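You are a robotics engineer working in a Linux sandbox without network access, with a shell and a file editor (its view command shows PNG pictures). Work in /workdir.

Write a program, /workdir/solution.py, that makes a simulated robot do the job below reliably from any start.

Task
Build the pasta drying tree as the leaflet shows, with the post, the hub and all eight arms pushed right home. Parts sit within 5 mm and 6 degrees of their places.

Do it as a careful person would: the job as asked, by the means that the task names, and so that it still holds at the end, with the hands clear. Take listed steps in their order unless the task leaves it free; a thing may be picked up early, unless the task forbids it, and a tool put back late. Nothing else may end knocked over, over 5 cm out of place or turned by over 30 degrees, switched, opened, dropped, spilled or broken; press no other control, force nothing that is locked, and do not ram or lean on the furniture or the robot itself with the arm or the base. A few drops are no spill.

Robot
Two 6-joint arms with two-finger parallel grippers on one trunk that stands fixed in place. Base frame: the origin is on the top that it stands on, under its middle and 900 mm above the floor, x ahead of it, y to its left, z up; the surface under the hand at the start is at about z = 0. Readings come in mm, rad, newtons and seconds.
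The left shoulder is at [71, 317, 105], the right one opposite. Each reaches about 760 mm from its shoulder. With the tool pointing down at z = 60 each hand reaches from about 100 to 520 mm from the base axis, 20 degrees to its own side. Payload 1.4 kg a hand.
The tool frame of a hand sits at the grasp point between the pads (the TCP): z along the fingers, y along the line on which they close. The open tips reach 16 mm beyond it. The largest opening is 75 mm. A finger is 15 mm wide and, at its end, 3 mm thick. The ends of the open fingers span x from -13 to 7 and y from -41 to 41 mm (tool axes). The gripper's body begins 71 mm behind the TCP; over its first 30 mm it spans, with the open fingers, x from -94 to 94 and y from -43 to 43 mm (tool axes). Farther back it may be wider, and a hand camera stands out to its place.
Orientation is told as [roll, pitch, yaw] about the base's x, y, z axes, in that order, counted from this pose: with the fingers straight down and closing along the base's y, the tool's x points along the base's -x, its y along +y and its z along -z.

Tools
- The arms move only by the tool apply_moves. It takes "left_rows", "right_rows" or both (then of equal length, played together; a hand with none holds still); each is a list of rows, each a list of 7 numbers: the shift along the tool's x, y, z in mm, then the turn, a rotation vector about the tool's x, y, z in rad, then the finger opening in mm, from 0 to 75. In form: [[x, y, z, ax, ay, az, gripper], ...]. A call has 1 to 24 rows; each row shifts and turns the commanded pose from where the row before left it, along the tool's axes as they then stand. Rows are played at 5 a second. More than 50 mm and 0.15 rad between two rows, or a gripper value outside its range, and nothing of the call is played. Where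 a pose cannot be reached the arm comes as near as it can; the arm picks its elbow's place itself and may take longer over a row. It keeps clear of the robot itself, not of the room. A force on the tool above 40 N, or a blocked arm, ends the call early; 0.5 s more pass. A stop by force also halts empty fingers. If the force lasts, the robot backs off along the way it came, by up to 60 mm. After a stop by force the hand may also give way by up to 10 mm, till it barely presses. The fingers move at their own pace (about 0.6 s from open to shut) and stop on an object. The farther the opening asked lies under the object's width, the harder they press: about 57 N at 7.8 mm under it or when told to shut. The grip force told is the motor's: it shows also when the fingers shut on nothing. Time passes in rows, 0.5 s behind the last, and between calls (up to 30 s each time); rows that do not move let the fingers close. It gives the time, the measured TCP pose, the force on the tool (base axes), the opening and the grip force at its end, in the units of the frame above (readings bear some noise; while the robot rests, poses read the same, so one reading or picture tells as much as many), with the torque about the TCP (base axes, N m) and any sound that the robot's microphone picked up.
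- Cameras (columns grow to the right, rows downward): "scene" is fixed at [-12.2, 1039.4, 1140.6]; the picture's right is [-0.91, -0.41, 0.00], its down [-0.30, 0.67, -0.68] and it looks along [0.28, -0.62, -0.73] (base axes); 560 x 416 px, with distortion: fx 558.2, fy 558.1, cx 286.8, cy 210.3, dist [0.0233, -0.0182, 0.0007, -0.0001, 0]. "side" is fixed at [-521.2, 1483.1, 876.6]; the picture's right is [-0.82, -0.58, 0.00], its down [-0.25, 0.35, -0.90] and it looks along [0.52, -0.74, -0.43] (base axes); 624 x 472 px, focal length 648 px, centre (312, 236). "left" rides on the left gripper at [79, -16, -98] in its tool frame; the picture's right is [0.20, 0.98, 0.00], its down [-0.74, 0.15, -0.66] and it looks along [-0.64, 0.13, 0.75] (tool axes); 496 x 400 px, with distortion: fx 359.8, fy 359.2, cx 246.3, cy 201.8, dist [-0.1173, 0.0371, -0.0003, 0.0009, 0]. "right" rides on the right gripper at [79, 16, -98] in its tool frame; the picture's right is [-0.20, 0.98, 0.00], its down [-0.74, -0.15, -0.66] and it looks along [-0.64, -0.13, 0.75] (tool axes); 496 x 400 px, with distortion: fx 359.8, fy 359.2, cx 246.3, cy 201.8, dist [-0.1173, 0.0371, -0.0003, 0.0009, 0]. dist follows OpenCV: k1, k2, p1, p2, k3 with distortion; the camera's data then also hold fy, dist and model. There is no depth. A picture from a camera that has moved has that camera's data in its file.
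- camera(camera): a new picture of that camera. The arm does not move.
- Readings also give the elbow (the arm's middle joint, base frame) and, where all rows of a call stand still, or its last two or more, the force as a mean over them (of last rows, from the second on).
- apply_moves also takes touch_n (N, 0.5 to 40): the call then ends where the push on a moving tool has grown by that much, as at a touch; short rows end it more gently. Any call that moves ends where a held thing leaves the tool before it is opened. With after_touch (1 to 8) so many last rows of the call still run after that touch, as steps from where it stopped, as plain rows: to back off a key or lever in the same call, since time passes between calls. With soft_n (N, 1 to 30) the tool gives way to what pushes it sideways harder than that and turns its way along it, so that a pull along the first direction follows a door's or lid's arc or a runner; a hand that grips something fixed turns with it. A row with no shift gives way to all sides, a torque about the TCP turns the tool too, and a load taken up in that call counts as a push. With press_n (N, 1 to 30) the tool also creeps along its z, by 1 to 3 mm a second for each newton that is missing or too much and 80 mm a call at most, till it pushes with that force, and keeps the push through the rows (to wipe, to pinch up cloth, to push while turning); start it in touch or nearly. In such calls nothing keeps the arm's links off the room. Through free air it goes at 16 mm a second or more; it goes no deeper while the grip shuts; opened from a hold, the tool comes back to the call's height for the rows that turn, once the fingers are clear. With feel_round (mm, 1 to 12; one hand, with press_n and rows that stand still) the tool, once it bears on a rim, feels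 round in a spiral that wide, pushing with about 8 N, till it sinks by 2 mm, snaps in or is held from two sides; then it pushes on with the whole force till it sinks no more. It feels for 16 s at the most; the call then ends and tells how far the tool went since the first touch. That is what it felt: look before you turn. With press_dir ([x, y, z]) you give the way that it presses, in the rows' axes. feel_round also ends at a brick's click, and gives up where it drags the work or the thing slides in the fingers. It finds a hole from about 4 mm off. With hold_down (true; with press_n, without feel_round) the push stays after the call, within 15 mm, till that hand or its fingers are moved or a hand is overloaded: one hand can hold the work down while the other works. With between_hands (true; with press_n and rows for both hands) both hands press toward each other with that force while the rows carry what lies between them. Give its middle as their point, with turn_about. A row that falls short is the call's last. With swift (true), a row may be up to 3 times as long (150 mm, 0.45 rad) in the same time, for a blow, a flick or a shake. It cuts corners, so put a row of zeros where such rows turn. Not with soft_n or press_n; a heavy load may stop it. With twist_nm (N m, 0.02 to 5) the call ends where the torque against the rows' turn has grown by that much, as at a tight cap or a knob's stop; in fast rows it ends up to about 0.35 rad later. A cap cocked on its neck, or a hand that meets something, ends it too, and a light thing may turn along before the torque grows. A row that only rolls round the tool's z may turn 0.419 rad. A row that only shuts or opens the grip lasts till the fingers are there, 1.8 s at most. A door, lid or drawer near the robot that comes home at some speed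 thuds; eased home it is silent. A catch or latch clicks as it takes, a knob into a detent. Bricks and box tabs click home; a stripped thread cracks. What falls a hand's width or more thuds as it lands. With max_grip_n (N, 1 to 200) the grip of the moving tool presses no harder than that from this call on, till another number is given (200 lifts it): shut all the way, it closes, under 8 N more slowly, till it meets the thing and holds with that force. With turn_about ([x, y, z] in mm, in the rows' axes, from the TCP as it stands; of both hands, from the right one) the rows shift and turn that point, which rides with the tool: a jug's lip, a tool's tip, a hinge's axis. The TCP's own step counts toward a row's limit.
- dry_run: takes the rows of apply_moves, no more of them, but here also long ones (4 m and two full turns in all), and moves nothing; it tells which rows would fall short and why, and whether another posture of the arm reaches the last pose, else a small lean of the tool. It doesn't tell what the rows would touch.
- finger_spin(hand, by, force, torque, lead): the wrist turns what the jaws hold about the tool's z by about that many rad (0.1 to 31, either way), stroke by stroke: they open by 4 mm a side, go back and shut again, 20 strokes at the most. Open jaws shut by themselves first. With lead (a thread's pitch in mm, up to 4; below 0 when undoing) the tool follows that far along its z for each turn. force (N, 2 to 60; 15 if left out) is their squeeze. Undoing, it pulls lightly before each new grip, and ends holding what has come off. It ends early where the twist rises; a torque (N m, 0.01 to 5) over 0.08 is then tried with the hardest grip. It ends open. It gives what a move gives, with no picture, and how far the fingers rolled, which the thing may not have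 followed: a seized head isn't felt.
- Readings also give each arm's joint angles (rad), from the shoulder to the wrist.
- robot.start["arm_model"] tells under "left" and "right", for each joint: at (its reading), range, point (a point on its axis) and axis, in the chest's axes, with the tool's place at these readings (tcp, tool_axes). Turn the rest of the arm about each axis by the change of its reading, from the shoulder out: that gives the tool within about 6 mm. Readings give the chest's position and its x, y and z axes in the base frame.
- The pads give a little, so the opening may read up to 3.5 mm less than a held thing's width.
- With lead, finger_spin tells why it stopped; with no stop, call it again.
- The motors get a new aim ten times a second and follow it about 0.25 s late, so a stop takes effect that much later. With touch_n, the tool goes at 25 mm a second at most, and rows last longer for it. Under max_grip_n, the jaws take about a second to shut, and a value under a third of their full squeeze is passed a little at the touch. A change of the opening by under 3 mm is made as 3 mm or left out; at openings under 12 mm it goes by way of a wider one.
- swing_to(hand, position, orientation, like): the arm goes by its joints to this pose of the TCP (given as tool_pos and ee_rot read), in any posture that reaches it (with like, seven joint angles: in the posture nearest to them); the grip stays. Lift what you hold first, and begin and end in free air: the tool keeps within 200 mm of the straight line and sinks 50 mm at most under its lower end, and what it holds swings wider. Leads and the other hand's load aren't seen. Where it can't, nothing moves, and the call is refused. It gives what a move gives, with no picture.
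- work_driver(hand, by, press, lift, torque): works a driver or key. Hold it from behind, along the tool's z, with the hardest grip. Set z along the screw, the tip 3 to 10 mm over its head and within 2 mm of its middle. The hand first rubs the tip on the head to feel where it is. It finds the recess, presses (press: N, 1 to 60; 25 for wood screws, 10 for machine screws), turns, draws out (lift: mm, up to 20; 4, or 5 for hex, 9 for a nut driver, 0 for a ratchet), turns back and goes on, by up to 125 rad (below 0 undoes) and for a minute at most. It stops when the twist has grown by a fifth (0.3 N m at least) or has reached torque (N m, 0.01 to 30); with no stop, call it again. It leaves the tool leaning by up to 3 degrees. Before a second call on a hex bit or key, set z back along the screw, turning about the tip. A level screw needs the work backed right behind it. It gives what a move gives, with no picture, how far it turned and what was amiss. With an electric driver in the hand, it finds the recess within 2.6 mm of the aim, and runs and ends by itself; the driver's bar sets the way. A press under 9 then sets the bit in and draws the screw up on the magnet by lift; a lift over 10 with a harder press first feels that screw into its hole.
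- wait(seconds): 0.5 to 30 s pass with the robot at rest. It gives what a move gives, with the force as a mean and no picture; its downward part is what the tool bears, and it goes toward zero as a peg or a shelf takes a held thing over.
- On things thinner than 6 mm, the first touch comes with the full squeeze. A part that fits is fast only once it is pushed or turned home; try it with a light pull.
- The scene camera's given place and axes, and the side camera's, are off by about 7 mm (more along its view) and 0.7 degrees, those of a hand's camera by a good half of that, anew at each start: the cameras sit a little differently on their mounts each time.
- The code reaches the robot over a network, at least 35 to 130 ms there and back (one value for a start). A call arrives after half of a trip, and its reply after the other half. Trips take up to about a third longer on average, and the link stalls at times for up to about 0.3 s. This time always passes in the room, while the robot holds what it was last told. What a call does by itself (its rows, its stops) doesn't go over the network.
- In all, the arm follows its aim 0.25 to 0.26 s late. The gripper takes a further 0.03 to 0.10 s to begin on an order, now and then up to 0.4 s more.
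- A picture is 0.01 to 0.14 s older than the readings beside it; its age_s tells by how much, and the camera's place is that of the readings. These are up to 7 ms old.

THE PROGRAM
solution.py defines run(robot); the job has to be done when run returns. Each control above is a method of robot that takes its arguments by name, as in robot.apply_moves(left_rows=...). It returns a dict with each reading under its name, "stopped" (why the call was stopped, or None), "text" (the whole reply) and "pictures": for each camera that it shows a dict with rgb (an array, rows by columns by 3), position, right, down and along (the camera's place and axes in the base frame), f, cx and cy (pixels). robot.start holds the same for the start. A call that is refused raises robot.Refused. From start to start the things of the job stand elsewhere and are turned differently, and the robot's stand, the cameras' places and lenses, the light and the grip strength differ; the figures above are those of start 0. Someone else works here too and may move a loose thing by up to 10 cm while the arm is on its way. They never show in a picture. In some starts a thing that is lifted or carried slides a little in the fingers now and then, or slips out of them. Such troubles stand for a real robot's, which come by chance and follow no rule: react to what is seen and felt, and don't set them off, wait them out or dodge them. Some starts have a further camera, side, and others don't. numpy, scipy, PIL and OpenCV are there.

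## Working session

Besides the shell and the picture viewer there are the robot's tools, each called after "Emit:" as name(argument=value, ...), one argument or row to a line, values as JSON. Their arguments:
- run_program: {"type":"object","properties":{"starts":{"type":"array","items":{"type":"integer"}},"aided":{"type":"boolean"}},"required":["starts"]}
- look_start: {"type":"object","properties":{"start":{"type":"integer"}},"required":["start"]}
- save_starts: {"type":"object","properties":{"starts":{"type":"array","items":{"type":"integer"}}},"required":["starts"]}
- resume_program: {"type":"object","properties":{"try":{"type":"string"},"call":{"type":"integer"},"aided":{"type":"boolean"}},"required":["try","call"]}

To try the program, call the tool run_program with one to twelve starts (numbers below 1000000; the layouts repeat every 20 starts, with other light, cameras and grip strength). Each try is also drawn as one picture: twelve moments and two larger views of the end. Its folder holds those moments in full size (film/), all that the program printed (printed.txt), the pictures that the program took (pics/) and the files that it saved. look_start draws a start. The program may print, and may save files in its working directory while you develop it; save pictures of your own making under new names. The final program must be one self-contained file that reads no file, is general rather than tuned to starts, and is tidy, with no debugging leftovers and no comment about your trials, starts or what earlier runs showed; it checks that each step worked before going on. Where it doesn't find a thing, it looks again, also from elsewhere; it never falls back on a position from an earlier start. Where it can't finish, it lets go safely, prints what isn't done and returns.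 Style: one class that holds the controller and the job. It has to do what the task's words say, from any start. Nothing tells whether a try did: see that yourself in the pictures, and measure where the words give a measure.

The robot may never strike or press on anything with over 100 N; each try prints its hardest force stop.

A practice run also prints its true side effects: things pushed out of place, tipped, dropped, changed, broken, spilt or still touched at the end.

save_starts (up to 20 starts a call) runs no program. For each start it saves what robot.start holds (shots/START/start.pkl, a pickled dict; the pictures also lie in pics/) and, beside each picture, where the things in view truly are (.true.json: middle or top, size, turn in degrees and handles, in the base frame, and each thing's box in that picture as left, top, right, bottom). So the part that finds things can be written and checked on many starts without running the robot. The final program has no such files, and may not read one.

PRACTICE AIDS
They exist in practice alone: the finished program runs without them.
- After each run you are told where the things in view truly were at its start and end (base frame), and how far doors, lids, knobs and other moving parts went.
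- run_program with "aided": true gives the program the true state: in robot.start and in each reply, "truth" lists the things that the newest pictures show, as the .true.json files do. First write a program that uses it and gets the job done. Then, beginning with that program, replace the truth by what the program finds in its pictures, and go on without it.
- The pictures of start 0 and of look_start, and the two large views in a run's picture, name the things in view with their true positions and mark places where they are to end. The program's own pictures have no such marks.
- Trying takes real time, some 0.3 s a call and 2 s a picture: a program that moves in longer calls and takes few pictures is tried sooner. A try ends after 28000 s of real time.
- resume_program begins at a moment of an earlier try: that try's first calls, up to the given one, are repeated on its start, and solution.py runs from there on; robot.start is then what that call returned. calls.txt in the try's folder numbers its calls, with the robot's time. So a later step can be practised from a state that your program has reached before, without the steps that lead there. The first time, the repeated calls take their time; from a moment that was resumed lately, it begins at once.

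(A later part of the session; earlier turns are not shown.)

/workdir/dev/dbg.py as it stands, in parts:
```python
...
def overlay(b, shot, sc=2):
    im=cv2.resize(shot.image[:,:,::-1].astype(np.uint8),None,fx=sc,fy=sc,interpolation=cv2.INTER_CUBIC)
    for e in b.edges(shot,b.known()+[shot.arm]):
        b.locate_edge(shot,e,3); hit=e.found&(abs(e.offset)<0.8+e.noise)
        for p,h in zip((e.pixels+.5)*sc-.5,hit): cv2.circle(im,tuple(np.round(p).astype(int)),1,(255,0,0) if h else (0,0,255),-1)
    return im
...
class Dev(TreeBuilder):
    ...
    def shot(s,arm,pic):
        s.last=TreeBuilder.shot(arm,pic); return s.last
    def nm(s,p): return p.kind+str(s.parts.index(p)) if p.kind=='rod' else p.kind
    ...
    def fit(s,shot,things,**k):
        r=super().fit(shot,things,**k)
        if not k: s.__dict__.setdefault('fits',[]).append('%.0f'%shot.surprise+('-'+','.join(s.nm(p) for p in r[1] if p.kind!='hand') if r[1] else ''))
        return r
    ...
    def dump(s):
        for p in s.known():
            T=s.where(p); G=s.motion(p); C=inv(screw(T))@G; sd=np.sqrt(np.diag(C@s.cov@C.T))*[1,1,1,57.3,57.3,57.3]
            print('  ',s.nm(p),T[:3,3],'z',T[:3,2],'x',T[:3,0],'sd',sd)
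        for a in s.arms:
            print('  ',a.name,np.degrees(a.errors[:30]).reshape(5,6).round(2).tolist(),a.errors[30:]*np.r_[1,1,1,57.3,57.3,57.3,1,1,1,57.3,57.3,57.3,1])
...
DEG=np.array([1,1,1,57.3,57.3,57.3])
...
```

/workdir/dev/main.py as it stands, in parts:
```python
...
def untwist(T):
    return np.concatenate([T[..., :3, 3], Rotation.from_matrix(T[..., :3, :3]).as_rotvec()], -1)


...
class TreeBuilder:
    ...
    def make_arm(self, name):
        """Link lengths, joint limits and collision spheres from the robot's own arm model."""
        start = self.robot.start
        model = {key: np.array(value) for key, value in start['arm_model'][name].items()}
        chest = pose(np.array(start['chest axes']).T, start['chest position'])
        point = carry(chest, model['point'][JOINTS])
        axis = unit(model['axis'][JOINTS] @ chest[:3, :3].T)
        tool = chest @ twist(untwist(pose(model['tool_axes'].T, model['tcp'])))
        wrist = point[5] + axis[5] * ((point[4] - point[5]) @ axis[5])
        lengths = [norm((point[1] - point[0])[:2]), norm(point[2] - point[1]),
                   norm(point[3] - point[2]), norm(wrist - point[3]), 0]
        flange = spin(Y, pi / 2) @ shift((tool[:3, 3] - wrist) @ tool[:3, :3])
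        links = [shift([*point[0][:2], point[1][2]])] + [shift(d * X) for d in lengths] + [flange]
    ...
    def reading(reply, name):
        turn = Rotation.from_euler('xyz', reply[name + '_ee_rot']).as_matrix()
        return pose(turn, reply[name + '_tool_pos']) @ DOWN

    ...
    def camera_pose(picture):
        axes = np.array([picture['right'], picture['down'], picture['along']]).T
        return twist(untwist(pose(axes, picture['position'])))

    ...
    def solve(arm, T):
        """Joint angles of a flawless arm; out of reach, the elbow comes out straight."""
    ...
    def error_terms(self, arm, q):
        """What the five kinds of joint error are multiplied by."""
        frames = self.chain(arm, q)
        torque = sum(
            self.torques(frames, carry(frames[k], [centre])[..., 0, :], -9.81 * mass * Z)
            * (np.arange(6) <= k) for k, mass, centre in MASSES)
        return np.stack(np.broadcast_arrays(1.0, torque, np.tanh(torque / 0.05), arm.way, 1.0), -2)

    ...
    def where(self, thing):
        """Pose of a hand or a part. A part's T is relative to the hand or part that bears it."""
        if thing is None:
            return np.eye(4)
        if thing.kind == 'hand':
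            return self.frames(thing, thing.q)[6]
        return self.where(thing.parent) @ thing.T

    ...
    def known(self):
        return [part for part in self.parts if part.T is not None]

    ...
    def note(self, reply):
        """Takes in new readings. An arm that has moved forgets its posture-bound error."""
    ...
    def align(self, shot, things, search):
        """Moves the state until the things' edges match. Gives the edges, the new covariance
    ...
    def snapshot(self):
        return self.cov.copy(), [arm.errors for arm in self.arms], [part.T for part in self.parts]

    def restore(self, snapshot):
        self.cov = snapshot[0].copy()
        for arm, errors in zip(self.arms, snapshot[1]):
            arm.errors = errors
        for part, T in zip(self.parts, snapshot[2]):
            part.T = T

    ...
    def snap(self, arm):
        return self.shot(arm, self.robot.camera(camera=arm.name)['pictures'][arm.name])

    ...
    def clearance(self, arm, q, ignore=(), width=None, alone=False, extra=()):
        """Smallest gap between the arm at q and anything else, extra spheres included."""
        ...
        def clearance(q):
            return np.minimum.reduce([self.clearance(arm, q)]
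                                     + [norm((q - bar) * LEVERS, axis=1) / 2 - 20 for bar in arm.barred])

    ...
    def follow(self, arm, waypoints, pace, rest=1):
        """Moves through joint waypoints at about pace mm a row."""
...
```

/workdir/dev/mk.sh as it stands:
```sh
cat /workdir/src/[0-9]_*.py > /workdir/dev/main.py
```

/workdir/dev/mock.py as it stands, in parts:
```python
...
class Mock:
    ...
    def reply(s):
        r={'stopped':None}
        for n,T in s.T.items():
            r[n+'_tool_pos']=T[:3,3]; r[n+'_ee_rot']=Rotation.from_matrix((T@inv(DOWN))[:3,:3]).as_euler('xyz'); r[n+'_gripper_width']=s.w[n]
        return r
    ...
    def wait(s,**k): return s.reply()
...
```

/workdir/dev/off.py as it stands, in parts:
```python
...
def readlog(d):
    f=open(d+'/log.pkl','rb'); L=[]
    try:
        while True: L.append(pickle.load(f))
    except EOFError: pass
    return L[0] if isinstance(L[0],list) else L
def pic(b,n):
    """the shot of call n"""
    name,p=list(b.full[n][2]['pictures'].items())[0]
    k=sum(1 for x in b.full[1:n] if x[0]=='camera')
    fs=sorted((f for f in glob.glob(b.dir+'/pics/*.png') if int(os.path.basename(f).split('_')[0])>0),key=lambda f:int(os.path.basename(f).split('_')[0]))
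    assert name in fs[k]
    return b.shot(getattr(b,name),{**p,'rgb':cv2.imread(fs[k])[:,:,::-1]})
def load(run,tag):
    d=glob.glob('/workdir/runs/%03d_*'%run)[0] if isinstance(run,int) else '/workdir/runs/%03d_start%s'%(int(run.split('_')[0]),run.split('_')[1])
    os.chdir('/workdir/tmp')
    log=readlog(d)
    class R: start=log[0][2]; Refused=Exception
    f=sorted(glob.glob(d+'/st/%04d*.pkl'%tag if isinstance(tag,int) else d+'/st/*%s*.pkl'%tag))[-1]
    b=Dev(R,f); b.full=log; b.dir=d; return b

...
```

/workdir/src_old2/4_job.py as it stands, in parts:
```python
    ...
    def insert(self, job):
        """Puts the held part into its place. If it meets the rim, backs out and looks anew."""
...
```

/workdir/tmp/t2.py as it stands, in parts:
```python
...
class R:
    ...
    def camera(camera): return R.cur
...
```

View /workdir/tmp/m.png

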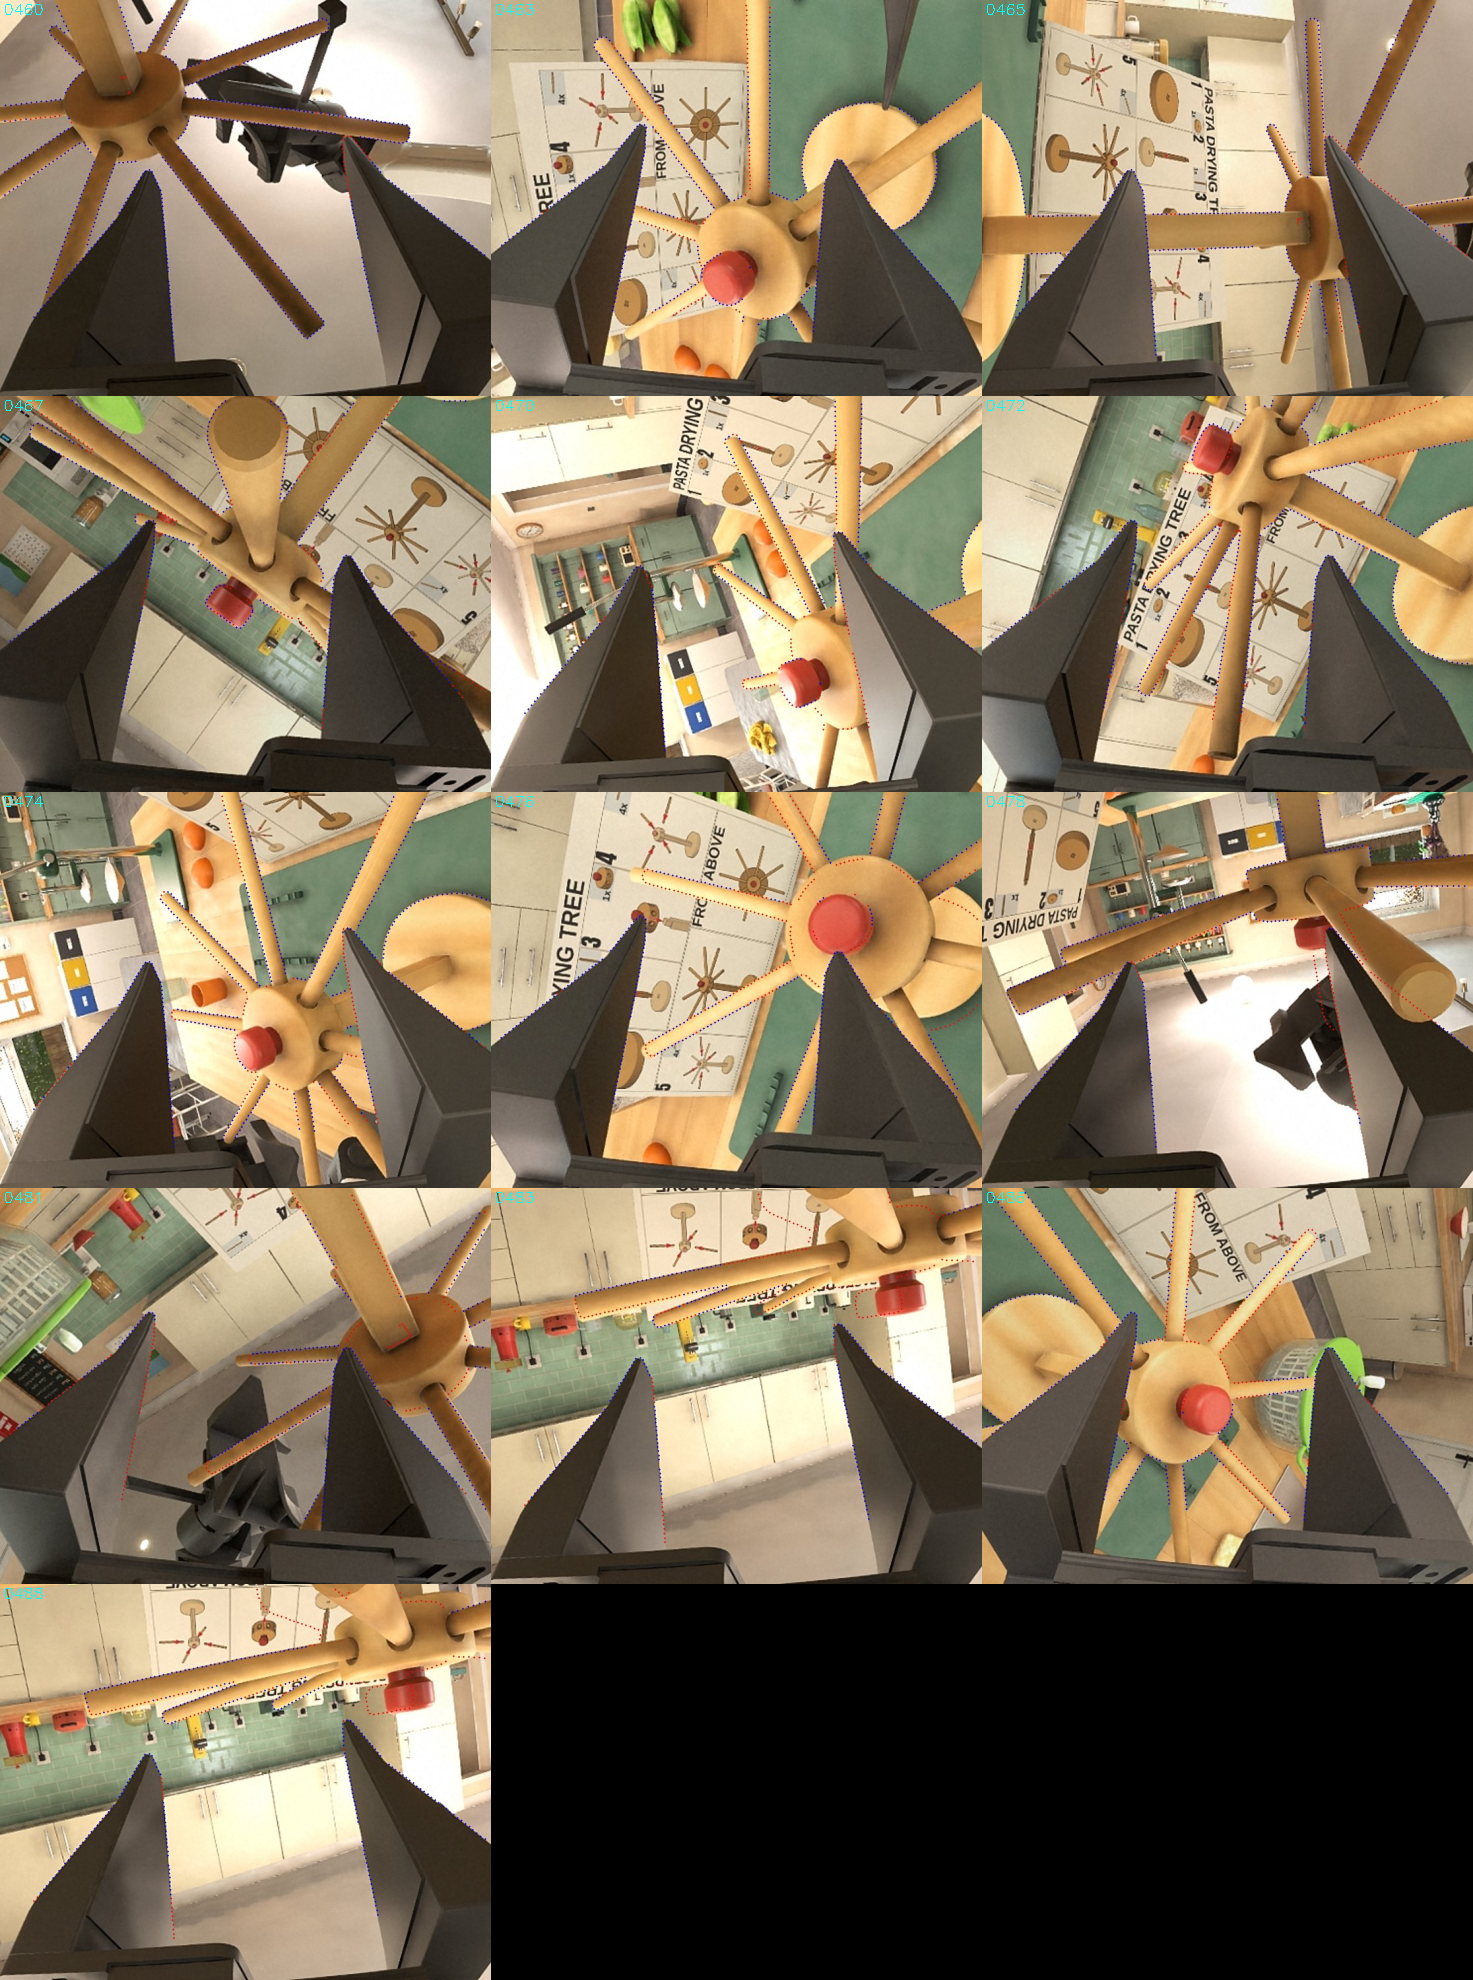

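```bash
cd /workdir/dev; cat > an6.py <<'E'
from off import *
run=sys.argv[1]; n0=int(sys.argv[2])
b0=load(run,n0-1)
base=b0.snapshot()
for n in map(int,sys.argv[2:]):
    b=load(run,n-1); s=pic(b,n); a=s.arm
    b.restore(base)
    # keep everything fixed but the drift
    b.cov*=1e-4
    d=a.slots[DRIFT]; a.errors=a.errors.copy(); a.errors[DRIFT]=0; b.cov[d]=0; b.cov[:,d]=0; b.cov[d,d]=radians(1.0)**2
    e0=b.eye(a)
    r=b.fit(s,b.known())
    e=b.eye(a)
    print(n,a.name[0],'q',np.degrees(a.q).round(0),'way',a.way.round(1),'tq',b.error_terms(a,a.q)[1].round(2),'drift',np.degrees(a.errors[DRIFT]),'eye',untwist(inv(e0)@e)*DEG,len(r[0]),[b.nm(p) for p in r[1]],round(s.surprise))
    print('      goal-q',np.degrees(a.goal-a.q),b.full[n][2]['pictures'][a.name].get('age_s'), b.full[n][2]['time_s']-b.full[n-1][2]['time_s'])
b.restore(base); b.dump()
E
python an6.py 32_31 460 463 465 467 470 472 474 476 478 481 483 486 490 493 2>&1 | cut -c1-260
```

```text
460 r q [ 51. -89. 130. -59.  31.   5.] way [ 1. -1.  1. -1. -1.  1.] tq [0.   5.05 4.85 1.38 0.09 0.  ] drift [ 0.12 -0.89  0.14  1.19 -0.02 -0.31] eye [ 1.53  2.16  0.06  0.37  0.04 -0.03] 9 ['rod10'] 2
Traceback (most recent call last):
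  File "/workdir/dev/an6.py", line 15, in <module>
    print('      goal-q',np.degrees(a.goal-a.q),b.full[n][2]['pictures'][a.name].get('age_s'), b.full[n][2]['time_s']-b.full[n-1][2]['time_s'])
                                                                                               ~~~~~~~~~~~~^^^^^^^^^^
KeyError: 'time_s'
```

```bash
cd /workdir/dev; sed -i "s/, b.full\[n\]\[2\]\['time_s'\]-b.full\[n-1\]\[2\]\['time_s'\])/, norm(untwist(inv(b.camera_pose(b.full[n][2]['pictures'][a.name]))@b.chain(a,a.q)[6]@a.lens)*DEG).round(2), b.full[n-1][2][a.name+'_contact_force'])/" an6.py; python an6.py 32_31 460 463 465 467 470 472 474 476 478 481 483 486 490 493 2>&1 | cut -c1-260
```

```text
460 r q [ 51. -89. 130. -59.  31.   5.] way [ 1. -1.  1. -1. -1.  1.] tq [0.   5.05 4.85 1.38 0.09 0.  ] drift [ 0.12 -0.89  0.14  1.19 -0.02 -0.31] eye [ 1.53  2.16  0.06  0.37  0.04 -0.03] 9 ['rod10'] 2
      goal-q [ 0.69 -0.19  0.46 -0.4  -0.65  0.35] 0.072 0.61 [-1.5, 0.1, -1.3]
463 l q [ -23. -100.   60.   93.   -5. -103.] way [-1.  1.  1.  1.  1. -1.] tq [0.   3.3  4.64 1.06 0.07 0.02] drift [-0.19  0.15 -0.27  0.16 -0.12  0.12] eye [ 0.46 -0.41 -1.15  0.2  -0.07  0.28] 5 [] 0
      goal-q [-0.14 -0.4   0.68  0.26  0.05 -0.27] 0.099 0.26 [-0.8, 0.7, -1.2]
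465 r q [ 74. -64. 118. -64. -21.  70.] way [ 1.  1. -1. -1. -1.  1.] tq [ 0.    7.58  4.27  1.49 -0.03 -0.04] drift [ 0.11  0.93 -0.02 -1.43 -0.45 -0.73] eye [-4.18 -0.84 -0.03 -0.42  0.65 -0.15] 9 [] 4
      goal-q [ 0.78  0.24 -0.34  0.28 -1.02  0.02] 0.091 0.22 [-0.4, -1.5, 0.7]
467 l q [ -11. -129.   92.   76.  -13.  -28.] way [ 1. -1.  1. -1. -1.  1.] tq [0.   0.21 4.97 1.26 0.1  0.02] drift [ 0.01  0.35 -0.45  0.28 -0.16  0.15] eye [-0.65  1.05  0.22  0.23 -0.08  0.06] 5 [] 0
      goal-q [-0.54 -0.27  0.2   0.38  0.07 -0.09] 0.096 0.55 [0.2, -1.4, 0.2]
470 r q [ 60. -73.  50.  50. -23. -88.] way [ 1.  1. -1.  1.  1. -1.] tq [0.   7.9  5.7  1.4  0.12 0.03] drift [-0.08  0.26 -0.24  0.03  0.   -0.01] eye [-0.01 -0.9   0.86  0.08  0.03  0.03] 5 [] 0
      goal-q [ 0.57  0.05 -0.02  0.19 -0.5   0.15] 0.074 0.69 [-0.1, 0.4, 0.6]
472 l q [  56. -144.  120.   78.  -81.  -57.] way [ 1. -1.  1.  1. -1. -1.] tq [ 0.   -1.21  4.95  0.7   0.49  0.04] drift [ 0.9   2.62 -3.05  0.48 -0.03 -2.59] eye [-19.32   1.4    0.64  -0.76   1.51  -2.34] 5 ['foot', 'rod6'] 24
      goal-q [ 0.26  0.15 -0.35  3.08  0.13  2.55] 0.072 0.57 [-0.1, 0.0, 0.6]
474 r q [  51.  -67.   33.   68.    1. -110.] way [-1.  1. -1.  1.  1. -1.] tq [0.   8.19 5.24 1.37 0.01 0.03] drift [-0.19  0.21 -0.42  0.28  0.08  0.11] eye [ 0.42 -1.11 -1.06  0.07 -0.08  0.23] 7 ['rod3'] 0
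      goal-q [ 0.4  -0.2   0.56  0.15 -0.27  0.46] 0.1 0.92 [-2.4, -2.7, -3.2]
476 l q [ 10. -98.  59.  87. -33. -95.] way [-1.  1. -1.  1.  1. -1.] tq [0.   3.7  4.71 1.05 0.27 0.02] drift [-0.3   0.25  0.2   4.67  0.16  6.2 ] eye [18.48  0.34  4.6  -0.76  0.86  5.64] 7 ['rod3', 'rod10'] 61
      goal-q [-0.05 -0.14  0.24 -1.3   0.41 -1.09] 0.078 0.52 [-0.2, -0.6, -1.0]
478 r q [ 34. -67.  44.  58.  49. -24.] way [-1.  1.  1. -1.  1.  1.] tq [ 0.    8.5   5.48  1.16 -0.26 -0.  ] drift [-0.01  0.47 -1.11  0.82 -0.12 -0.04] eye [-0.2   1.51  0.53  0.14 -0.14  0.01] 6 [] 2
      goal-q [ 0.35 -0.72  1.54 -1.3   0.03  0.81] 0.101 0.47 [0.4, -0.2, 2.3]
481 l q [ -72. -111.  140.  -13.   77.   29.] way [1. 1. 1. 1. 1. 1.] tq [ 0.    2.4   5.15  1.06 -0.16 -0.03] drift [ 0.31  0.18 -0.37  0.47 -0.43 -0.07] eye [-0.01 -0.05  1.55  0.09 -0.25  0.03] 6 [] 1
      goal-q [-0.67  0.19 -0.31  1.81  0.93 -1.89] 0.08 0.78 [0.6, -1.2, -0.5]
483 r q [ 65. -80.  47.  71. -31.  27.] way [ 1. -1.  1.  1. -1.  1.] tq [ 0.    6.52  5.16  1.22  0.19 -0.  ] drift [-0.52  0.32 -1.12  0.81  0.81 -0.65] eye [-2.52  3.08  1.38  0.38  0.42 -0.13] 4 [] 3
      goal-q [ 0.65 -0.1   0.26  0.51 -0.73  1.13] 0.079 0.26 [-0.3, 0.1, -0.6]
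486 l q [ -22. -116.   78.   79.   15.  111.] way [ 1.  1. -1.  1. -1.  1.] tq [ 0.    1.58  4.93  1.25 -0.13 -0.02] drift [-0.04  0.17 -0.38  0.15 -0.07 -0.3 ] eye [ 0.44  0.12 -0.46 -0.08  0.26 -0.17] 6 ['rod6', 'rod10'] 0
      goal-q [-0.83 -0.18  0.15  0.44  0.42 -0.34] 0.099 0.61 [-0.1, 0.1, -1.0]
490 l q [   0. -105.   65.   94.   -4.   94.] way [ 1.  1. -1.  1. -1. -1.] tq [ 0.    2.58  4.59  1.04  0.01 -0.02] drift [-0.69  0.13 -0.06 -0.06  0.65 -0.72] eye [-0.06  1.36  1.52  0.24  0.09 -0.16] 6 [] 1
      goal-q [-0.4  -0.18  0.26  0.47 -0.05 -0.29] 0.098 0.95 [-0.7, -0.2, -2.2]
493 r q [ 45. -63. 111. -62.  45.  44.] way [ 1.  1.  1. -1.  1.  1.] tq [ 0.    7.87  4.4   1.3   0.11 -0.02] drift [-0.27  0.41 -0.01 -0.77  0.05  0.14] eye [-2.23  0.76 -0.33 -0.29  0.15 -0.1 ] 8 [] 1
      goal-q [ 0.66 -0.15  0.66 -0.66 -0.5   0.16] 0.084 0.34 [0.5, 0.3, 1.6]
   foot [360.4  196.46   7.89] z [ 0. -0.  1.] x [ 1.    0.01 -0.  ] sd [1.71 1.52 0.51 0.18 0.18 0.98]
   post [361.21 196.23 144.19] z [ 0.01 -0.    1.  ] x [ 1.    0.03 -0.01] sd [1.63 1.4  0.56 0.22 0.2  0.94]
   hub [361.9  196.03 254.5 ] z [0. 0. 1.] x [ 1.    0.02 -0.  ] sd [1.66 1.43 0.55 0.17 0.18 0.45]
   rod3 [286.51 267.46 278.8 ] z [-0.72  0.68  0.1 ] x [ 0.07 -0.07  1.  ] sd [0.62 1.33 3.47 0.44 0.16 0.19]
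   rod4 [363.04 300.91 277.75] z [0.01 1.   0.09] x [ 0.01 -0.09  1.  ] sd [0.63 1.31 3.36 0.44 0.16 1.95]
   rod5 [258.15 191.   278.57] z [-0.99 -0.06  0.1 ] x [0.1 0.  1. ] sd [0.64 1.86 3.47 0.43 0.17 0.59]
   rod6 [433.92 270.97 278.5 ] z [0.69 0.72 0.1 ] x [-0.07 -0.07  1.  ] sd [0.67 1.4  1.49 0.47 0.2  0.17]
   rod7 [363.73  92.94 278.06] z [ 0.01 -1.    0.09] x [0.   0.09 1.  ] sd [0.67 2.27 3.33 0.44 0.16 1.91]
   rod8 [435.95 123.62 277.51] z [ 0.71 -0.7   0.09] x [-0.06  0.06  1.  ] sd [0.68 1.84 3.49 0.43 0.16 0.44]
   rod9 [465.63 195.94 277.13] z [ 1.   -0.    0.08] x [-0.08  0.    1.  ] sd [0.68 1.46 3.42 0.44 0.18 0.59]
   rod10 [289.1  121.51 279.75] z [-0.7  -0.71  0.11] x [0.08 0.08 0.99] sd [0.69 2.3  3.31 0.45 0.24 0.17]
   left [[-0.54, 0.18, -0.19, -2.98, 0.18, 3.17], [0.0, 0.04, 0.17, 0.39, 0.22, 0.25], [0.0, 0.31, -0.0, 0.09, 0.19, 0.02], [-0.08, 0.02, -0.01, 0.02, -0.0, -0.03], [0.04, 0.05, -0.0, -0.13, -0.0, -0.19]] [-5.05 -3.84  3.6  -0.07 -1.15  0.05 -1.84  1.58 -2.41 
   right [[-0.37, 0.5, -0.27, -0.76, 0.54, -2.78], [0.0, 0.04, 0.06, 0.29, 0.55, 0.28], [0.0, 0.01, -0.0, 0.1, 0.09, 0.04], [-0.09, -0.03, -0.0, -0.02, -0.02, -0.05], [-0.0, 0.0, -0.0, 0.0, -0.02, -0.0]] [-1.32 -2.8   2.26 -0.07 -0.56 -0.13 -1.34 -1.31 -1.86  
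```

```bash
cd /workdir/dev; cat > an7.py <<'E'
from off import *
run=sys.argv[1]; n0=int(sys.argv[2])
b0=load(run,n0-1)
base=b0.snapshot(); ims=[]
for n in map(int,sys.argv[3:]):
    b=load(run,n-1); s=pic(b,n); a=s.arm
    b.restore(base)
    r=b.full[n-1][2]
    print(n,np.degrees(a.q),np.degrees(r[a.name+'_joint angles']), b.clearance(a,a.q), b.clearance(a,a.q,alone=True), r[a.name+'_wrist_torque'])
    ims.append(overlay(b,s,1.4))
cv2.imwrite('/workdir/tmp/m.png',np.hstack(ims))
E
python an7.py 32_31 470 472 476
```

```text
472 [  56.4  -144.27  120.22   77.67  -81.4   -57.25] [-56.38 -54.32   0.   134.01  63.71   8.59  57.41] 28.80941757256268 28.80941757256268 [-0.01, -0.02, 0.0]
476 [ 10.2  -97.69  59.43  87.41 -32.99 -95.07] [-10.2   -7.68   0.    73.22  73.68  57.01  95.  ] 35.85287152601427 35.85287152601427 [-0.02, 0.03, -0.04]
```

View /workdir/tmp/m.png

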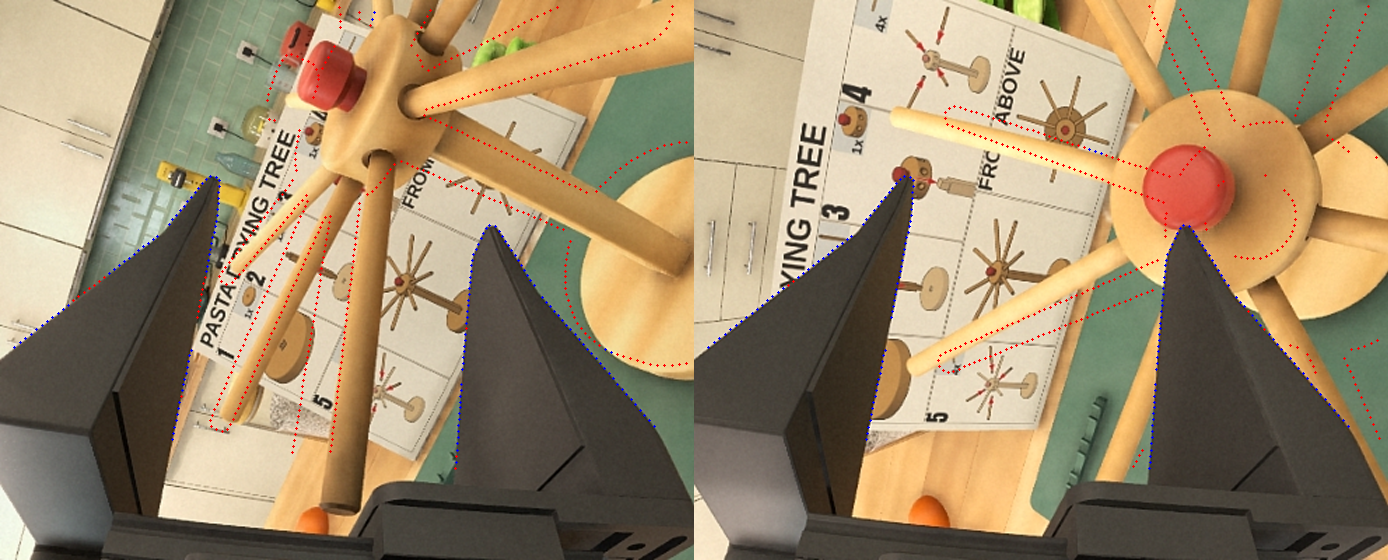

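```bash
cd /workdir/dev; cat > an8.py <<'E'
from off import *
L=readlog('/workdir/runs/032_start31')
for n in range(468,482):
    name,kw,r=L[n]
    t=[(x['name'].split()[-1],x['centre'],x.get('yaw'),x.get('tilt')) for x in r.get('truth') or [] if x['name'][-4:] in('foot',' hub')] if name=='camera' else ''
    print(n,name,{k:(len(v) if isinstance(v,list) else v) for k,v in kw.items()},r.get('time_s'),t)
    if name=='camera':
        p=list(r['pictures'].values())[0]; print('     ',{k:v for k,v in p.items() if k in('position','along','age_s')}, r['text'][:300].replace('\n',' | '))
    else:
        s='left' if 'left_rows' in kw else 'right'; print('     ',r[s+'_tool_pos'],np.degrees(r[s+'_joint angles']),r[s+'_contact_force'],r[s+'_wrist_torque'],{k:v for k,v in r.items() if not k.startswith(('left','right','chest','text','truth','pict','time'))})
E
python an8.py | cut -c1-330
```

```text
468 apply_moves {'right_rows': 24} 1295.5 
      [411.9, -27.7, 351.2] [ 49.68 -11.69   0.   114.48 -18.62 116.48 -27.1 ] [-1.5, -2.1, -1.7] [0.05, -0.01, 0.0] {'stopped': None}
469 apply_moves {'right_rows': 14} 1299.1 
      [408.0, 94.5, 359.6] [ 60.22  16.9    0.    64.    35.98 113.1  -87.78] [-0.1, 0.4, 0.6] [0.0, 0.02, -0.03] {'stopped': None}
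470 camera {'camera': 'right'} None [('hub', [357.0, 202.0, 284.0], -89.0, 0), ('foot', [356.0, 202.0, 21.0], -89.0, 0)]
      {'position': array([379.3, -23. , 396.7]), 'along': array([ 0.2 ,  0.94, -0.28]), 'age_s': 0.074} taken
471 apply_moves {'left_rows': 14} 1306.4 
      [231.3, 250.7, 297.6] [-56.38 -54.32   0.   134.01  63.71   8.59  57.41] [-0.1, 0.0, 0.6] [-0.01, -0.02, 0.0] {'stopped': None}
472 camera {'camera': 'left'} None [('hub', [357.0, 202.0, 284.0], -89.0, 0), ('foot', [356.0, 202.0, 21.0], -89.0, 0)]
      {'position': array([118.3, 235.4, 352.1]), 'along': array([ 0.89,  0.15, -0.44]), 'age_s': 0.072} taken
473 apply_moves {'right_rows': 6} 1317.9 
      [425.2, 97.9, 364.7] [  51.51   22.98    0.     46.7    54.77   88.92 -109.49] [-2.4, -2.7, -3.2] [0.02, -0.04, 0.01] {'stopped': None}
474 camera {'camera': 'right'} None [('hub', [357.0, 202.0, 284.0], -89.0, 0), ('foot', [356.0, 202.0, 21.0], -89.0, 0)]
      {'position': array([443.7, -10.2, 428. ]), 'along': array([-0.17,  0.85, -0.49]), 'age_s': 0.1} taken
475 apply_moves {'left_rows': 11} 1324.4 
      [387.3, 229.6, 381.8] [-10.2   -7.68   0.    73.22  73.68  57.01  95.  ] [-0.2, -0.6, -1.0] [-0.02, 0.03, -0.04] {'stopped': None}
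476 camera {'camera': 'left'} None [('hub', [357.0, 202.0, 284.0], -89.0, 0), ('foot', [356.0, 202.0, 21.0], -89.0, 0)]
      {'position': array([326.8, 207.4, 491.1]), 'along': array([ 0.47,  0.2 , -0.86]), 'age_s': 0.078} taken
477 apply_moves {'right_rows': 17} 1341.4 
      [404.8, 71.0, 293.9] [ 34.09  23.61   0.    57.93  44.92  40.79 -24.52] [0.4, -0.2, 2.3] [-0.02, 0.0, -0.03] {'stopped': None}
478 camera {'camera': 'right'} None [('hub', [357.0, 201.0, 284.0], -89.0, 0), ('foot', [356.0, 202.0, 21.0], -89.0, 0)]
      {'position': array([381.1, -48.9, 260.5]), 'along': array([0.2 , 0.94, 0.29]), 'age_s': 0.101} taken
479 apply_moves {'left_rows': 24} 1361.2 
      [247.8, 69.4, 354.7] [ 82.22 -36.78   0.   134.19 -29.39 155.67 -11.12] [-0.2, -0.9, 0.0] [-0.04, -0.01, -0.02] {'stopped': None}
480 apply_moves {'left_rows': 12} 1364.4 
      [288.5, 142.6, 167.8] [ 71.51 -21.31   0.   153.9  -26.81 167.02 -29.28] [0.6, -1.2, -0.5] [-0.01, -0.01, 0.02] {'stopped': None}
481 camera {'camera': 'left'} None [('hub', [357.0, 202.0, 284.0], -89.0, 0), ('foot', [356.0, 202.0, 21.0], -89.0, 0)]
      {'position': array([183. , 175.9, 106.8]), 'along': array([ 0.82, -0.27,  0.5 ]), 'age_s': 0.08} taken
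```

```bash
cd /workdir/dev; cat > an9.py <<'E'
from off import *
run=sys.argv[1]; n0=int(sys.argv[2])
b0=load(run,n0-1)
base=b0.snapshot(); ims=[]
for n in map(int,sys.argv[3:]):
    b=load(run,n-1); s=pic(b,n); a=s.arm; best=None
    for k in range(5):
        b.restore(base); b.cov*=1e-4; e0=b.eye(a); t0=b.where(a)
        d=a.slots[:6]; b.cov[d]=0; b.cov[:,d]=0; b.cov[d,d]=radians(3)**2
        for _ in range(2): edges,cov,sur=b.align(s,b.known(),_==0)
        sc=sum((e.found&(abs(e.offset)<0.8+e.noise)).sum() for e in edges)/sum(len(e.found) for e in edges)
        if best is None or sc>best[0]: best=(sc,b.snapshot(),np.degrees(a.errors[:6]-base[1][b.arms.index(a)][:6]),untwist(inv(t0)@b.where(a))*DEG)
    b.restore(best[1]); print(n,round(best[0],2),'dq',best[2],'tool',best[3],'q',np.degrees(a.q))
    ims.append(overlay(b,s,1.4))
cv2.imwrite('/workdir/tmp/m.png',np.hstack(ims[:2]))
E
python an9.py 32_31 470 472 476 481 486 490 495 499 501 505 509 513
```

```text
472 0.62 dq [ -0.98  -1.4    1.07 -11.43   1.05 -14.33] tool [ -7.15 -12.99   1.97   0.94  -0.93  -2.62] q [  56.4  -144.27  120.22   77.67  -81.4   -57.25]
476 0.65 dq [ 0.04  0.18  0.22  4.8  -0.18  6.4 ] tool [-1.12 21.52  0.75 -4.35  0.25  3.57] q [ 10.2  -97.69  59.43  87.41 -32.99 -95.07]
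481 0.71 dq [ 0.74  0.23 -0.54  0.46 -0.7   0.45] tool [-1.19  0.58  2.88  0.11  0.19  0.56] q [ -71.56 -111.2   140.04  -12.99   77.06   29.33]
486 0.52 dq [-0.45  0.01  0.22 -0.19  0.38 -0.4 ] tool [-1.33  0.35  0.59 -0.02  0.05 -0.11] q [ -22.26 -116.17   78.3    79.23   15.17  111.17]
490 0.65 dq [-0.37 -0.08  0.28 -0.22  0.35 -0.52] tool [-0.9  -0.37  0.74  0.02  0.12 -0.22] q [   0.23 -105.41   65.05   93.97   -4.39   94.11]
495 0.65 dq [ 0.45  0.18 -0.16  0.29 -0.37  0.28] tool [ 0.32  0.62 -0.32  0.1   0.03 -0.17] q [  -2.45 -119.79   75.66   92.58  -32.75   31.91]
499 0.69 dq [-0.82  0.27 -0.62  0.39  1.13 -0.68] tool [ 2.96 -0.95  1.32 -0.12 -0.46 -0.26] q [ 70.96 -93.71  68.14  58.34 -18.45 -92.61]
501 0.69 dq [ 0.1   0.01  0.08 -0.02 -0.15  0.03] tool [-0.21  0.05  0.16 -0.04  0.09 -0.07] q [  -8.89 -103.2    61.18   97.43  -23.41  -97.02]
505 0.71 dq [ 0.03  0.1  -0.    0.07 -0.08 -0.06] tool [-0.07  0.11  0.49 -0.15  0.05 -0.12] q [  -7.58 -103.62   65.43   93.93  -14.91  -98.93]
509 0.66 dq [ 0.1  -0.26  0.87 -0.48 -0.19  0.05] tool [-0.5   1.18  1.88 -0.17  0.08 -0.03] q [  -9.1   -92.92   46.41   96.96   -2.27 -111.03]
513 0.68 dq [ 0.81 -0.46  0.84 -1.06 -0.76  0.78] tool [-0.06  1.05  1.96  0.24 -0.31 -0.01] q [ -43.35 -115.46   72.05   87.67   27.3   -17.69]
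```

```bash
cd /workdir/dev; cat > an10.py <<'E'
from off import *
import re
for d in sorted(glob.glob('/workdir/runs/03[0-2]_*')):
    if not os.path.exists(d+'/out.txt'): continue
    L=readlog(d); prev={}
    for l in open(d+'/out.txt'):
        if not l.startswith('look '): continue
        w=l.split(); n=int(w[1]); side='left' if w[2]=='l' else 'right'
        if n>=len(L): continue
        sh=[float(x) for x in re.findall(r':([0-9.]+)',l.split('|')[0])]
        fits=l.split('|')[1].split()
        r=[x[2] for x in L[:n] if side+'_joint angles' in x[2]][-1]
        q=np.degrees(r[side+'_joint angles'])[[0,1,3,4,5,6]]
        if n>60 and sh and (np.median(sh)>7 or ',' in fits[0]) and not (d.endswith('32_start31') and n>476):
            print(d[-11:],n,side[0],'med',np.median(sh).round(1),len(sh),q.round(0),'from',prev.get(side,q).round(0),' '.join(fits)[:60])
        prev[side]=q
E
python an10.py | cut -c1-220
```

```text
032_start23 128 r med 8.6 2 [ 44.  19. 115. -60.  48.  39.] from [ 40.  25. 100. -54.  28.  33.] 48 0.8s
032_start23 137 r med 9.6 4 [  45.    8.  119.  -42.   50. -103.] from [ 44.  19. 115. -60.  48.  39.] 61-post 1 2.2s
032_start23 197 l med 6.5 3 [-29. -10. 126.  20.   9. -93.] from [-6. 30. 45. 69. 45. 23.] 2-post,hub 22 2.3s
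032_start26 470 l med 6.2 9 [ 12. -31.  87.  76.  67.  89.] from [-29. -27. 102.  59.  33. -45.] 7-rod5,rod8 28-rod5 12 5.9s
032_start31 67 r med 9.0 3 [ 38.  11. 119.   6.  54.  -9.] from [ 54.  28.  76.  14.  56. -12.] 8 1.0s
032_start31 472 l med 16.3 7 [-56. -54. 134.  64.   9.  57.] from [ 11. -39. 106.  63.  76.  28.] 0-rod3,foot,rod4,rod6,post 49-foot 8 8.5s
032_start31 474 r med 7.3 7 [  52.   23.   47.   55.   89. -109.] from [ 60.  17.  64.  36. 113. -88.] 67 1.0s
032_start31 476 l med 29.5 7 [-10.  -8.  73.  74.  57.  95.] from [-56. -54. 134.  64.   9.  57.] 0-rod3,rod6,rod7,rod8,rod9 6-foot,rod7,hub,rod9,rod10,rod6 4
032_start32 303 l med 9.0 3 [-38. -72. 148.  36.  11. -91.] from [ 15. -33.  93.  71.  81.  30.] 23-post,hub 27 3.1s
032_start45 71 l med 7.3 3 [ -53.  -23.  144.   52.   29. -100.] from [-18.   8. 116.  76.  41.  60.] 15 1.0s
032_start45 310 l med 0.9 8 [  5. -27.  86.  67.  76. 111.] from [ 84. -32. 158. -53. 167. -39.] 6-rod7,rod5 2-rod7 4 6.4s
```

```bash
cd /workdir; sh dev/mk.sh; cat > solution.py <<'E'
import sys; sys.path.insert(0,'/workdir/dev')
from dbg import *
@guard
def run(robot,box):
    b=Dev(robot); box.append(b); a=b.left
    b.follow(a,np.array([a.q-[0,0.6,0,0,0,0]]),25)
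    Q={'467':[-11,-129,92,76,-13,-28],'472':[56.66,-144.12,119.87,80.75,-81.27,-54.7],'476':[10.15,-97.83,59.67,86.1,-32.58,-96.16],'463':[-23,-100,60,93,-5,-103]}
    def go(k,pace,tag):
        b.follow(a,radians([Q[k]]),pace,rest=2)
        for j,w in enumerate((0,1,5)):
            if w: b.note(b.robot.wait(seconds=w))
            s=b.snap(a); cv2.imwrite(f'{tag}{j}.png',s.image[:,:,::-1].astype(np.uint8))
            print(tag,j,np.degrees(a.q),b.reply['left_contact_force'],b.reply['left_wrist_torque'])
    b.follow(a,radians([Q['467']]),28,rest=2)
    go('472',28,'A'); go('476',28,'B')
    b.follow(a,radians([Q['463']]),28,rest=2)
    go('476',10,'C'); go('472',8,'D')
E
```

```text
(no output)
```

Emit:
run_program(
  starts=[31],
)

```text
start 31: the program ran to its end; ended at 57 s after 36 calls; force stops 0; side effects: none; picture: runs/033_start31/film.png
truly, at the start (base frame, mm): drying tree post middle [360.0, 70.0, 20.0], turned -90.0 degrees; drying tree hub middle [428.0, 371.0, 38.0], turned -80.0 degrees; drying arm middle [420.0, 444.0, 24.0], turned -90.0 degrees; drying arm middle [420.0, 488.0, 24.0], turned -90.0 degrees; drying arm middle [420.0, 532.0, 24.0], turned -90.0 degrees; drying arm middle [420.0, 576.0, 24.0], turned -90.0 degrees; drying arm middle [420.0, -6.0, 24.0], turned -90.0 degrees; drying arm middle [420.0, -50.0, 24.0], turned -90.0 degrees; drying arm middle [420.0, -94.0, 24.0], turned -90.0 degrees; drying arm middle [420.0, -138.0, 24.0], turned -90.0 degrees; pasta dough piece middle [320.0, -360.0, 8.0], turned 100.0 degrees; salad spinner lid middle [658.0, -220.0, 143.0], turned to -0.0 degrees (shut 0.0, open 100.0); spinner basket middle [660.0, -220.0, 57.0], turned to 0.0 degrees (shut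 0.0, open 360.0); salad spinner middle [669.0, -220.0, 70.0], turned -90.0 degrees; bean cup middle [289.0, 799.0, 35.0], turned 120.0 degrees; salad spinner crank middle [707.0, -220.0, 184.0], turned to 0.0 degrees (shut 0.0, open 360.0)
truly, at the end (base frame, mm): drying tree post middle [360.0, 70.0, 20.0], turned -90.0 degrees; drying tree hub middle [428.0, 371.0, 38.0], turned -80.0 degrees; drying arm middle [420.0, 444.0, 24.0], turned -90.0 degrees; drying arm middle [420.0, 488.0, 24.0], turned -90.0 degrees; drying arm middle [420.0, 532.0, 24.0], turned -90.0 degrees; drying arm middle [420.0, 576.0, 24.0], turned -90.0 degrees; drying arm middle [420.0, -6.0, 24.0], turned -90.0 degrees; drying arm middle [420.0, -50.0, 24.0], turned -90.0 degrees; drying arm middle [420.0, -94.0, 24.0], turned -90.0 degrees; drying arm middle [420.0, -138.0, 24.0], turned -90.0 degrees; pasta dough piece middle [320.0, -360.0, 8.0], turned 100.0 degrees; salad spinner lid middle [658.0, -220.0, 143.0], turned to -0.0 degrees (shut 0.0, open 100.0); spinner basket middle [660.0, -220.0, 57.0], turned to 0.0 degrees (shut 0.0, open 360.0); salad spinner middle [669.0, -220.0, 70.0], turned -90.0 degrees; drying tree foot middle [325.0, 220.0, 21.0], turned -90.0 degrees; salad spinner crank middle [707.0, -220.0, 184.0], turned to 0.0 degrees (shut 0.0, open 360.0)
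truly, parts that move: salad spinner lid turns from 0 (shut) to 100 (open) degrees: -0 at the start, -0 to -0 on the way, -0 at the end; spinner basket turns from 0 (shut) to 360 (open) degrees: 0 at the start, 0 to 0 on the way, 0 at the end; salad spinner crank turns from 0 (shut) to 360 (open) degrees: 0 at the start, 0 to 0 on the way, 0 at the end
real 26 s, cpu 1 s
```

```bash
cd /workdir/runs/033_start31; cat out.txt; python - <<'E'
import cv2,numpy as np
I={t+str(j):cv2.imread(f'{t}{j}.png') for t in 'ABCD' for j in range(3)}
g=lambda k:cv2.GaussianBlur(cv2.cvtColor(I[k],cv2.COLOR_BGR2GRAY),(0,0),1)
def shift(a,b):
    p=cv2.goodFeaturesToTrack(g(a)[:130],80,0.02,8)
    q,st,_=cv2.calcOpticalFlowPyrLK(g(a),g(b),p,None,maxLevel=4)
    d=(q-p)[st>0]; return np.median(d,0).round(1),np.median(np.linalg.norm(d,axis=1)).round(1)
for a,b in [('A0','A1'),('A1','A2'),('B0','B1'),('B1','B2'),('C0','C1'),('C1','C2'),('D0','D1'),('D1','D2'),('A2','D2'),('B2','C2')]: print(a,b,shift(a,b))
cv2.imwrite('/workdir/tmp/m.png',np.vstack([np.hstack([I[k] for k in r]) for r in (['A0','A2','D2'],['B0','B2','C2'])]))
E
```

```text
A 0 [  56.65 -144.43  119.95   79.25  -81.07  -56.25] [0.7, -0.8, -1.2] [-0.04, -0.01, 0.0]
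A 1 [  56.86 -143.96  119.66   81.16  -81.17  -54.26] [0.4, -0.9, -0.6] [0.04, -0.03, 0.03]
A 2 [  56.86 -143.95  119.63   81.18  -81.17  -54.26] [0.1, 0.3, 0.7] [0.01, -0.01, 0.01]
B 0 [ 10.18 -97.76  59.54  87.71 -32.94 -95.12] [-1.1, 0.2, -1.4] [0.01, 0.01, -0.02]
B 1 [ 10.23 -97.72  59.4   87.06 -32.85 -95.64] [-0.4, 0.4, -1.2] [0.0, 0.03, -0.01]
B 2 [ 10.22 -97.8   59.5   86.9  -32.83 -95.72] [-0.3, 0.5, -0.3] [-0.01, 0.06, -0.08]
C 0 [ 10.16 -98.06  59.92  86.19 -32.45 -96.27] [-1.1, -0.8, -1.0] [-0.01, 0.04, 0.04]
C 1 [ 10.16 -98.06  59.92  86.19 -32.45 -96.27] [-0.3, -0.6, -1.1] [0.0, 0.06, 0.04]
C 2 [ 10.16 -98.03  59.86  86.21 -32.45 -96.28] [-0.7, -0.4, -0.2] [-0.05, 0.03, 0.02]
D 0 [  56.23 -144.43  119.96   79.62  -80.67  -56.19] [-0.5, -0.6, 0.2] [-0.04, 0.06, 0.01]
D 1 [  56.27 -144.36  119.95   79.78  -80.69  -55.98] [0.2, -0.6, 1.0] [0.0, 0.01, 0.04]
D 2 [  56.27 -144.35  119.98   79.8   -80.71  -56.04] [0.1, -1.3, 0.3] [0.01, 0.01, 0.01]
A0 A1 (array([-2.9,  4.3], dtype=float32), np.float32(6.2))
A1 A2 (array([ 0.3, -0.1], dtype=float32), np.float32(0.5))
B0 B1 (array([31.7,  9.3], dtype=float32), np.float32(35.3))
B1 B2 (array([0.3, 0. ], dtype=float32), np.float32(0.6))
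C0 C1 (array([0.1, 0. ], dtype=float32), np.float32(0.3))
C1 C2 (array([0.2, 0. ], dtype=float32), np.float32(0.2))
D0 D1 (array([-0.1, -0. ], dtype=float32), np.float32(0.2))
D1 D2 (array([-0.,  0.], dtype=float32), np.float32(0.3))
A2 D2 (array([-2.2, -0.4], dtype=float32), np.float32(2.3))
B2 C2 (array([ 3.3, -1. ], dtype=float32), np.float32(3.6))
```

```bash
cd /workdir; cat > solution.py <<'E'
import sys; sys.path.insert(0,'/workdir/dev')
from dbg import *
@guard
def run(robot,box):
    b=Dev(robot); box.append(b); a=b.left
    b.follow(a,np.array([a.q-[0,0.6,0,0,0,0]]),25)
    Q=[[-11,-129,92,76,-13,-28],[56.66,-144.12,119.87,80.75,-81.27,-54.7],[10.15,-97.83,59.67,86.1,-32.58,-96.16],[-23,-100,60,93,-5,-103],
       [-15,-123,79,85,-9,-30],[38,-150,125,55,-65,80],[-12,-121,73,90,-23,-89],[29,-117,88,73,-57,45],[-22,-116,78,79,15,111],[-43,-115,72,88,27,-18]]
    g=lambda s:cv2.GaussianBlur(s.image.mean(2).astype(np.uint8),(0,0),1)
    def shift(a,b):
        p=cv2.goodFeaturesToTrack(g(a)[:130],80,0.02,8)
        q,st,_=cv2.calcOpticalFlowPyrLK(g(a),g(b),p,None,maxLevel=4)
        return np.median(norm((q-p)[st>0],axis=1)).round(1)
    for k,q in enumerate(Q):
        t0=b.reply['time_s']; n=len(b.robot.log)
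        b.follow(a,radians([q]),28,rest=2); q0=a.q; t1=b.reply['time_s']
        rows=sum(len(x[1].get('left_rows',[])) for x in b.robot.log[n:])
        S=[];C=[]
        for j in range(6):
            if j==5: b.note(b.robot.wait(seconds=2))
            p=b.robot.camera(camera='left')['pictures']['left']; S.append(b.shot(a,p)); C.append(b.solve(a,b.camera_pose(p)@inv(a.lens)))
        print(k,'rows',rows,'dt %.1f'%(t1-t0),'px',[float(shift(s,S[-1])) for s in S[:-1]],'t',round(b.reply['time_s']-t1,1))
        print('    read',[np.degrees(c-a.q)[[3,5]].round(1).tolist() for c in [q0]+C[:-1]])
E
```

```text
(no output)
```

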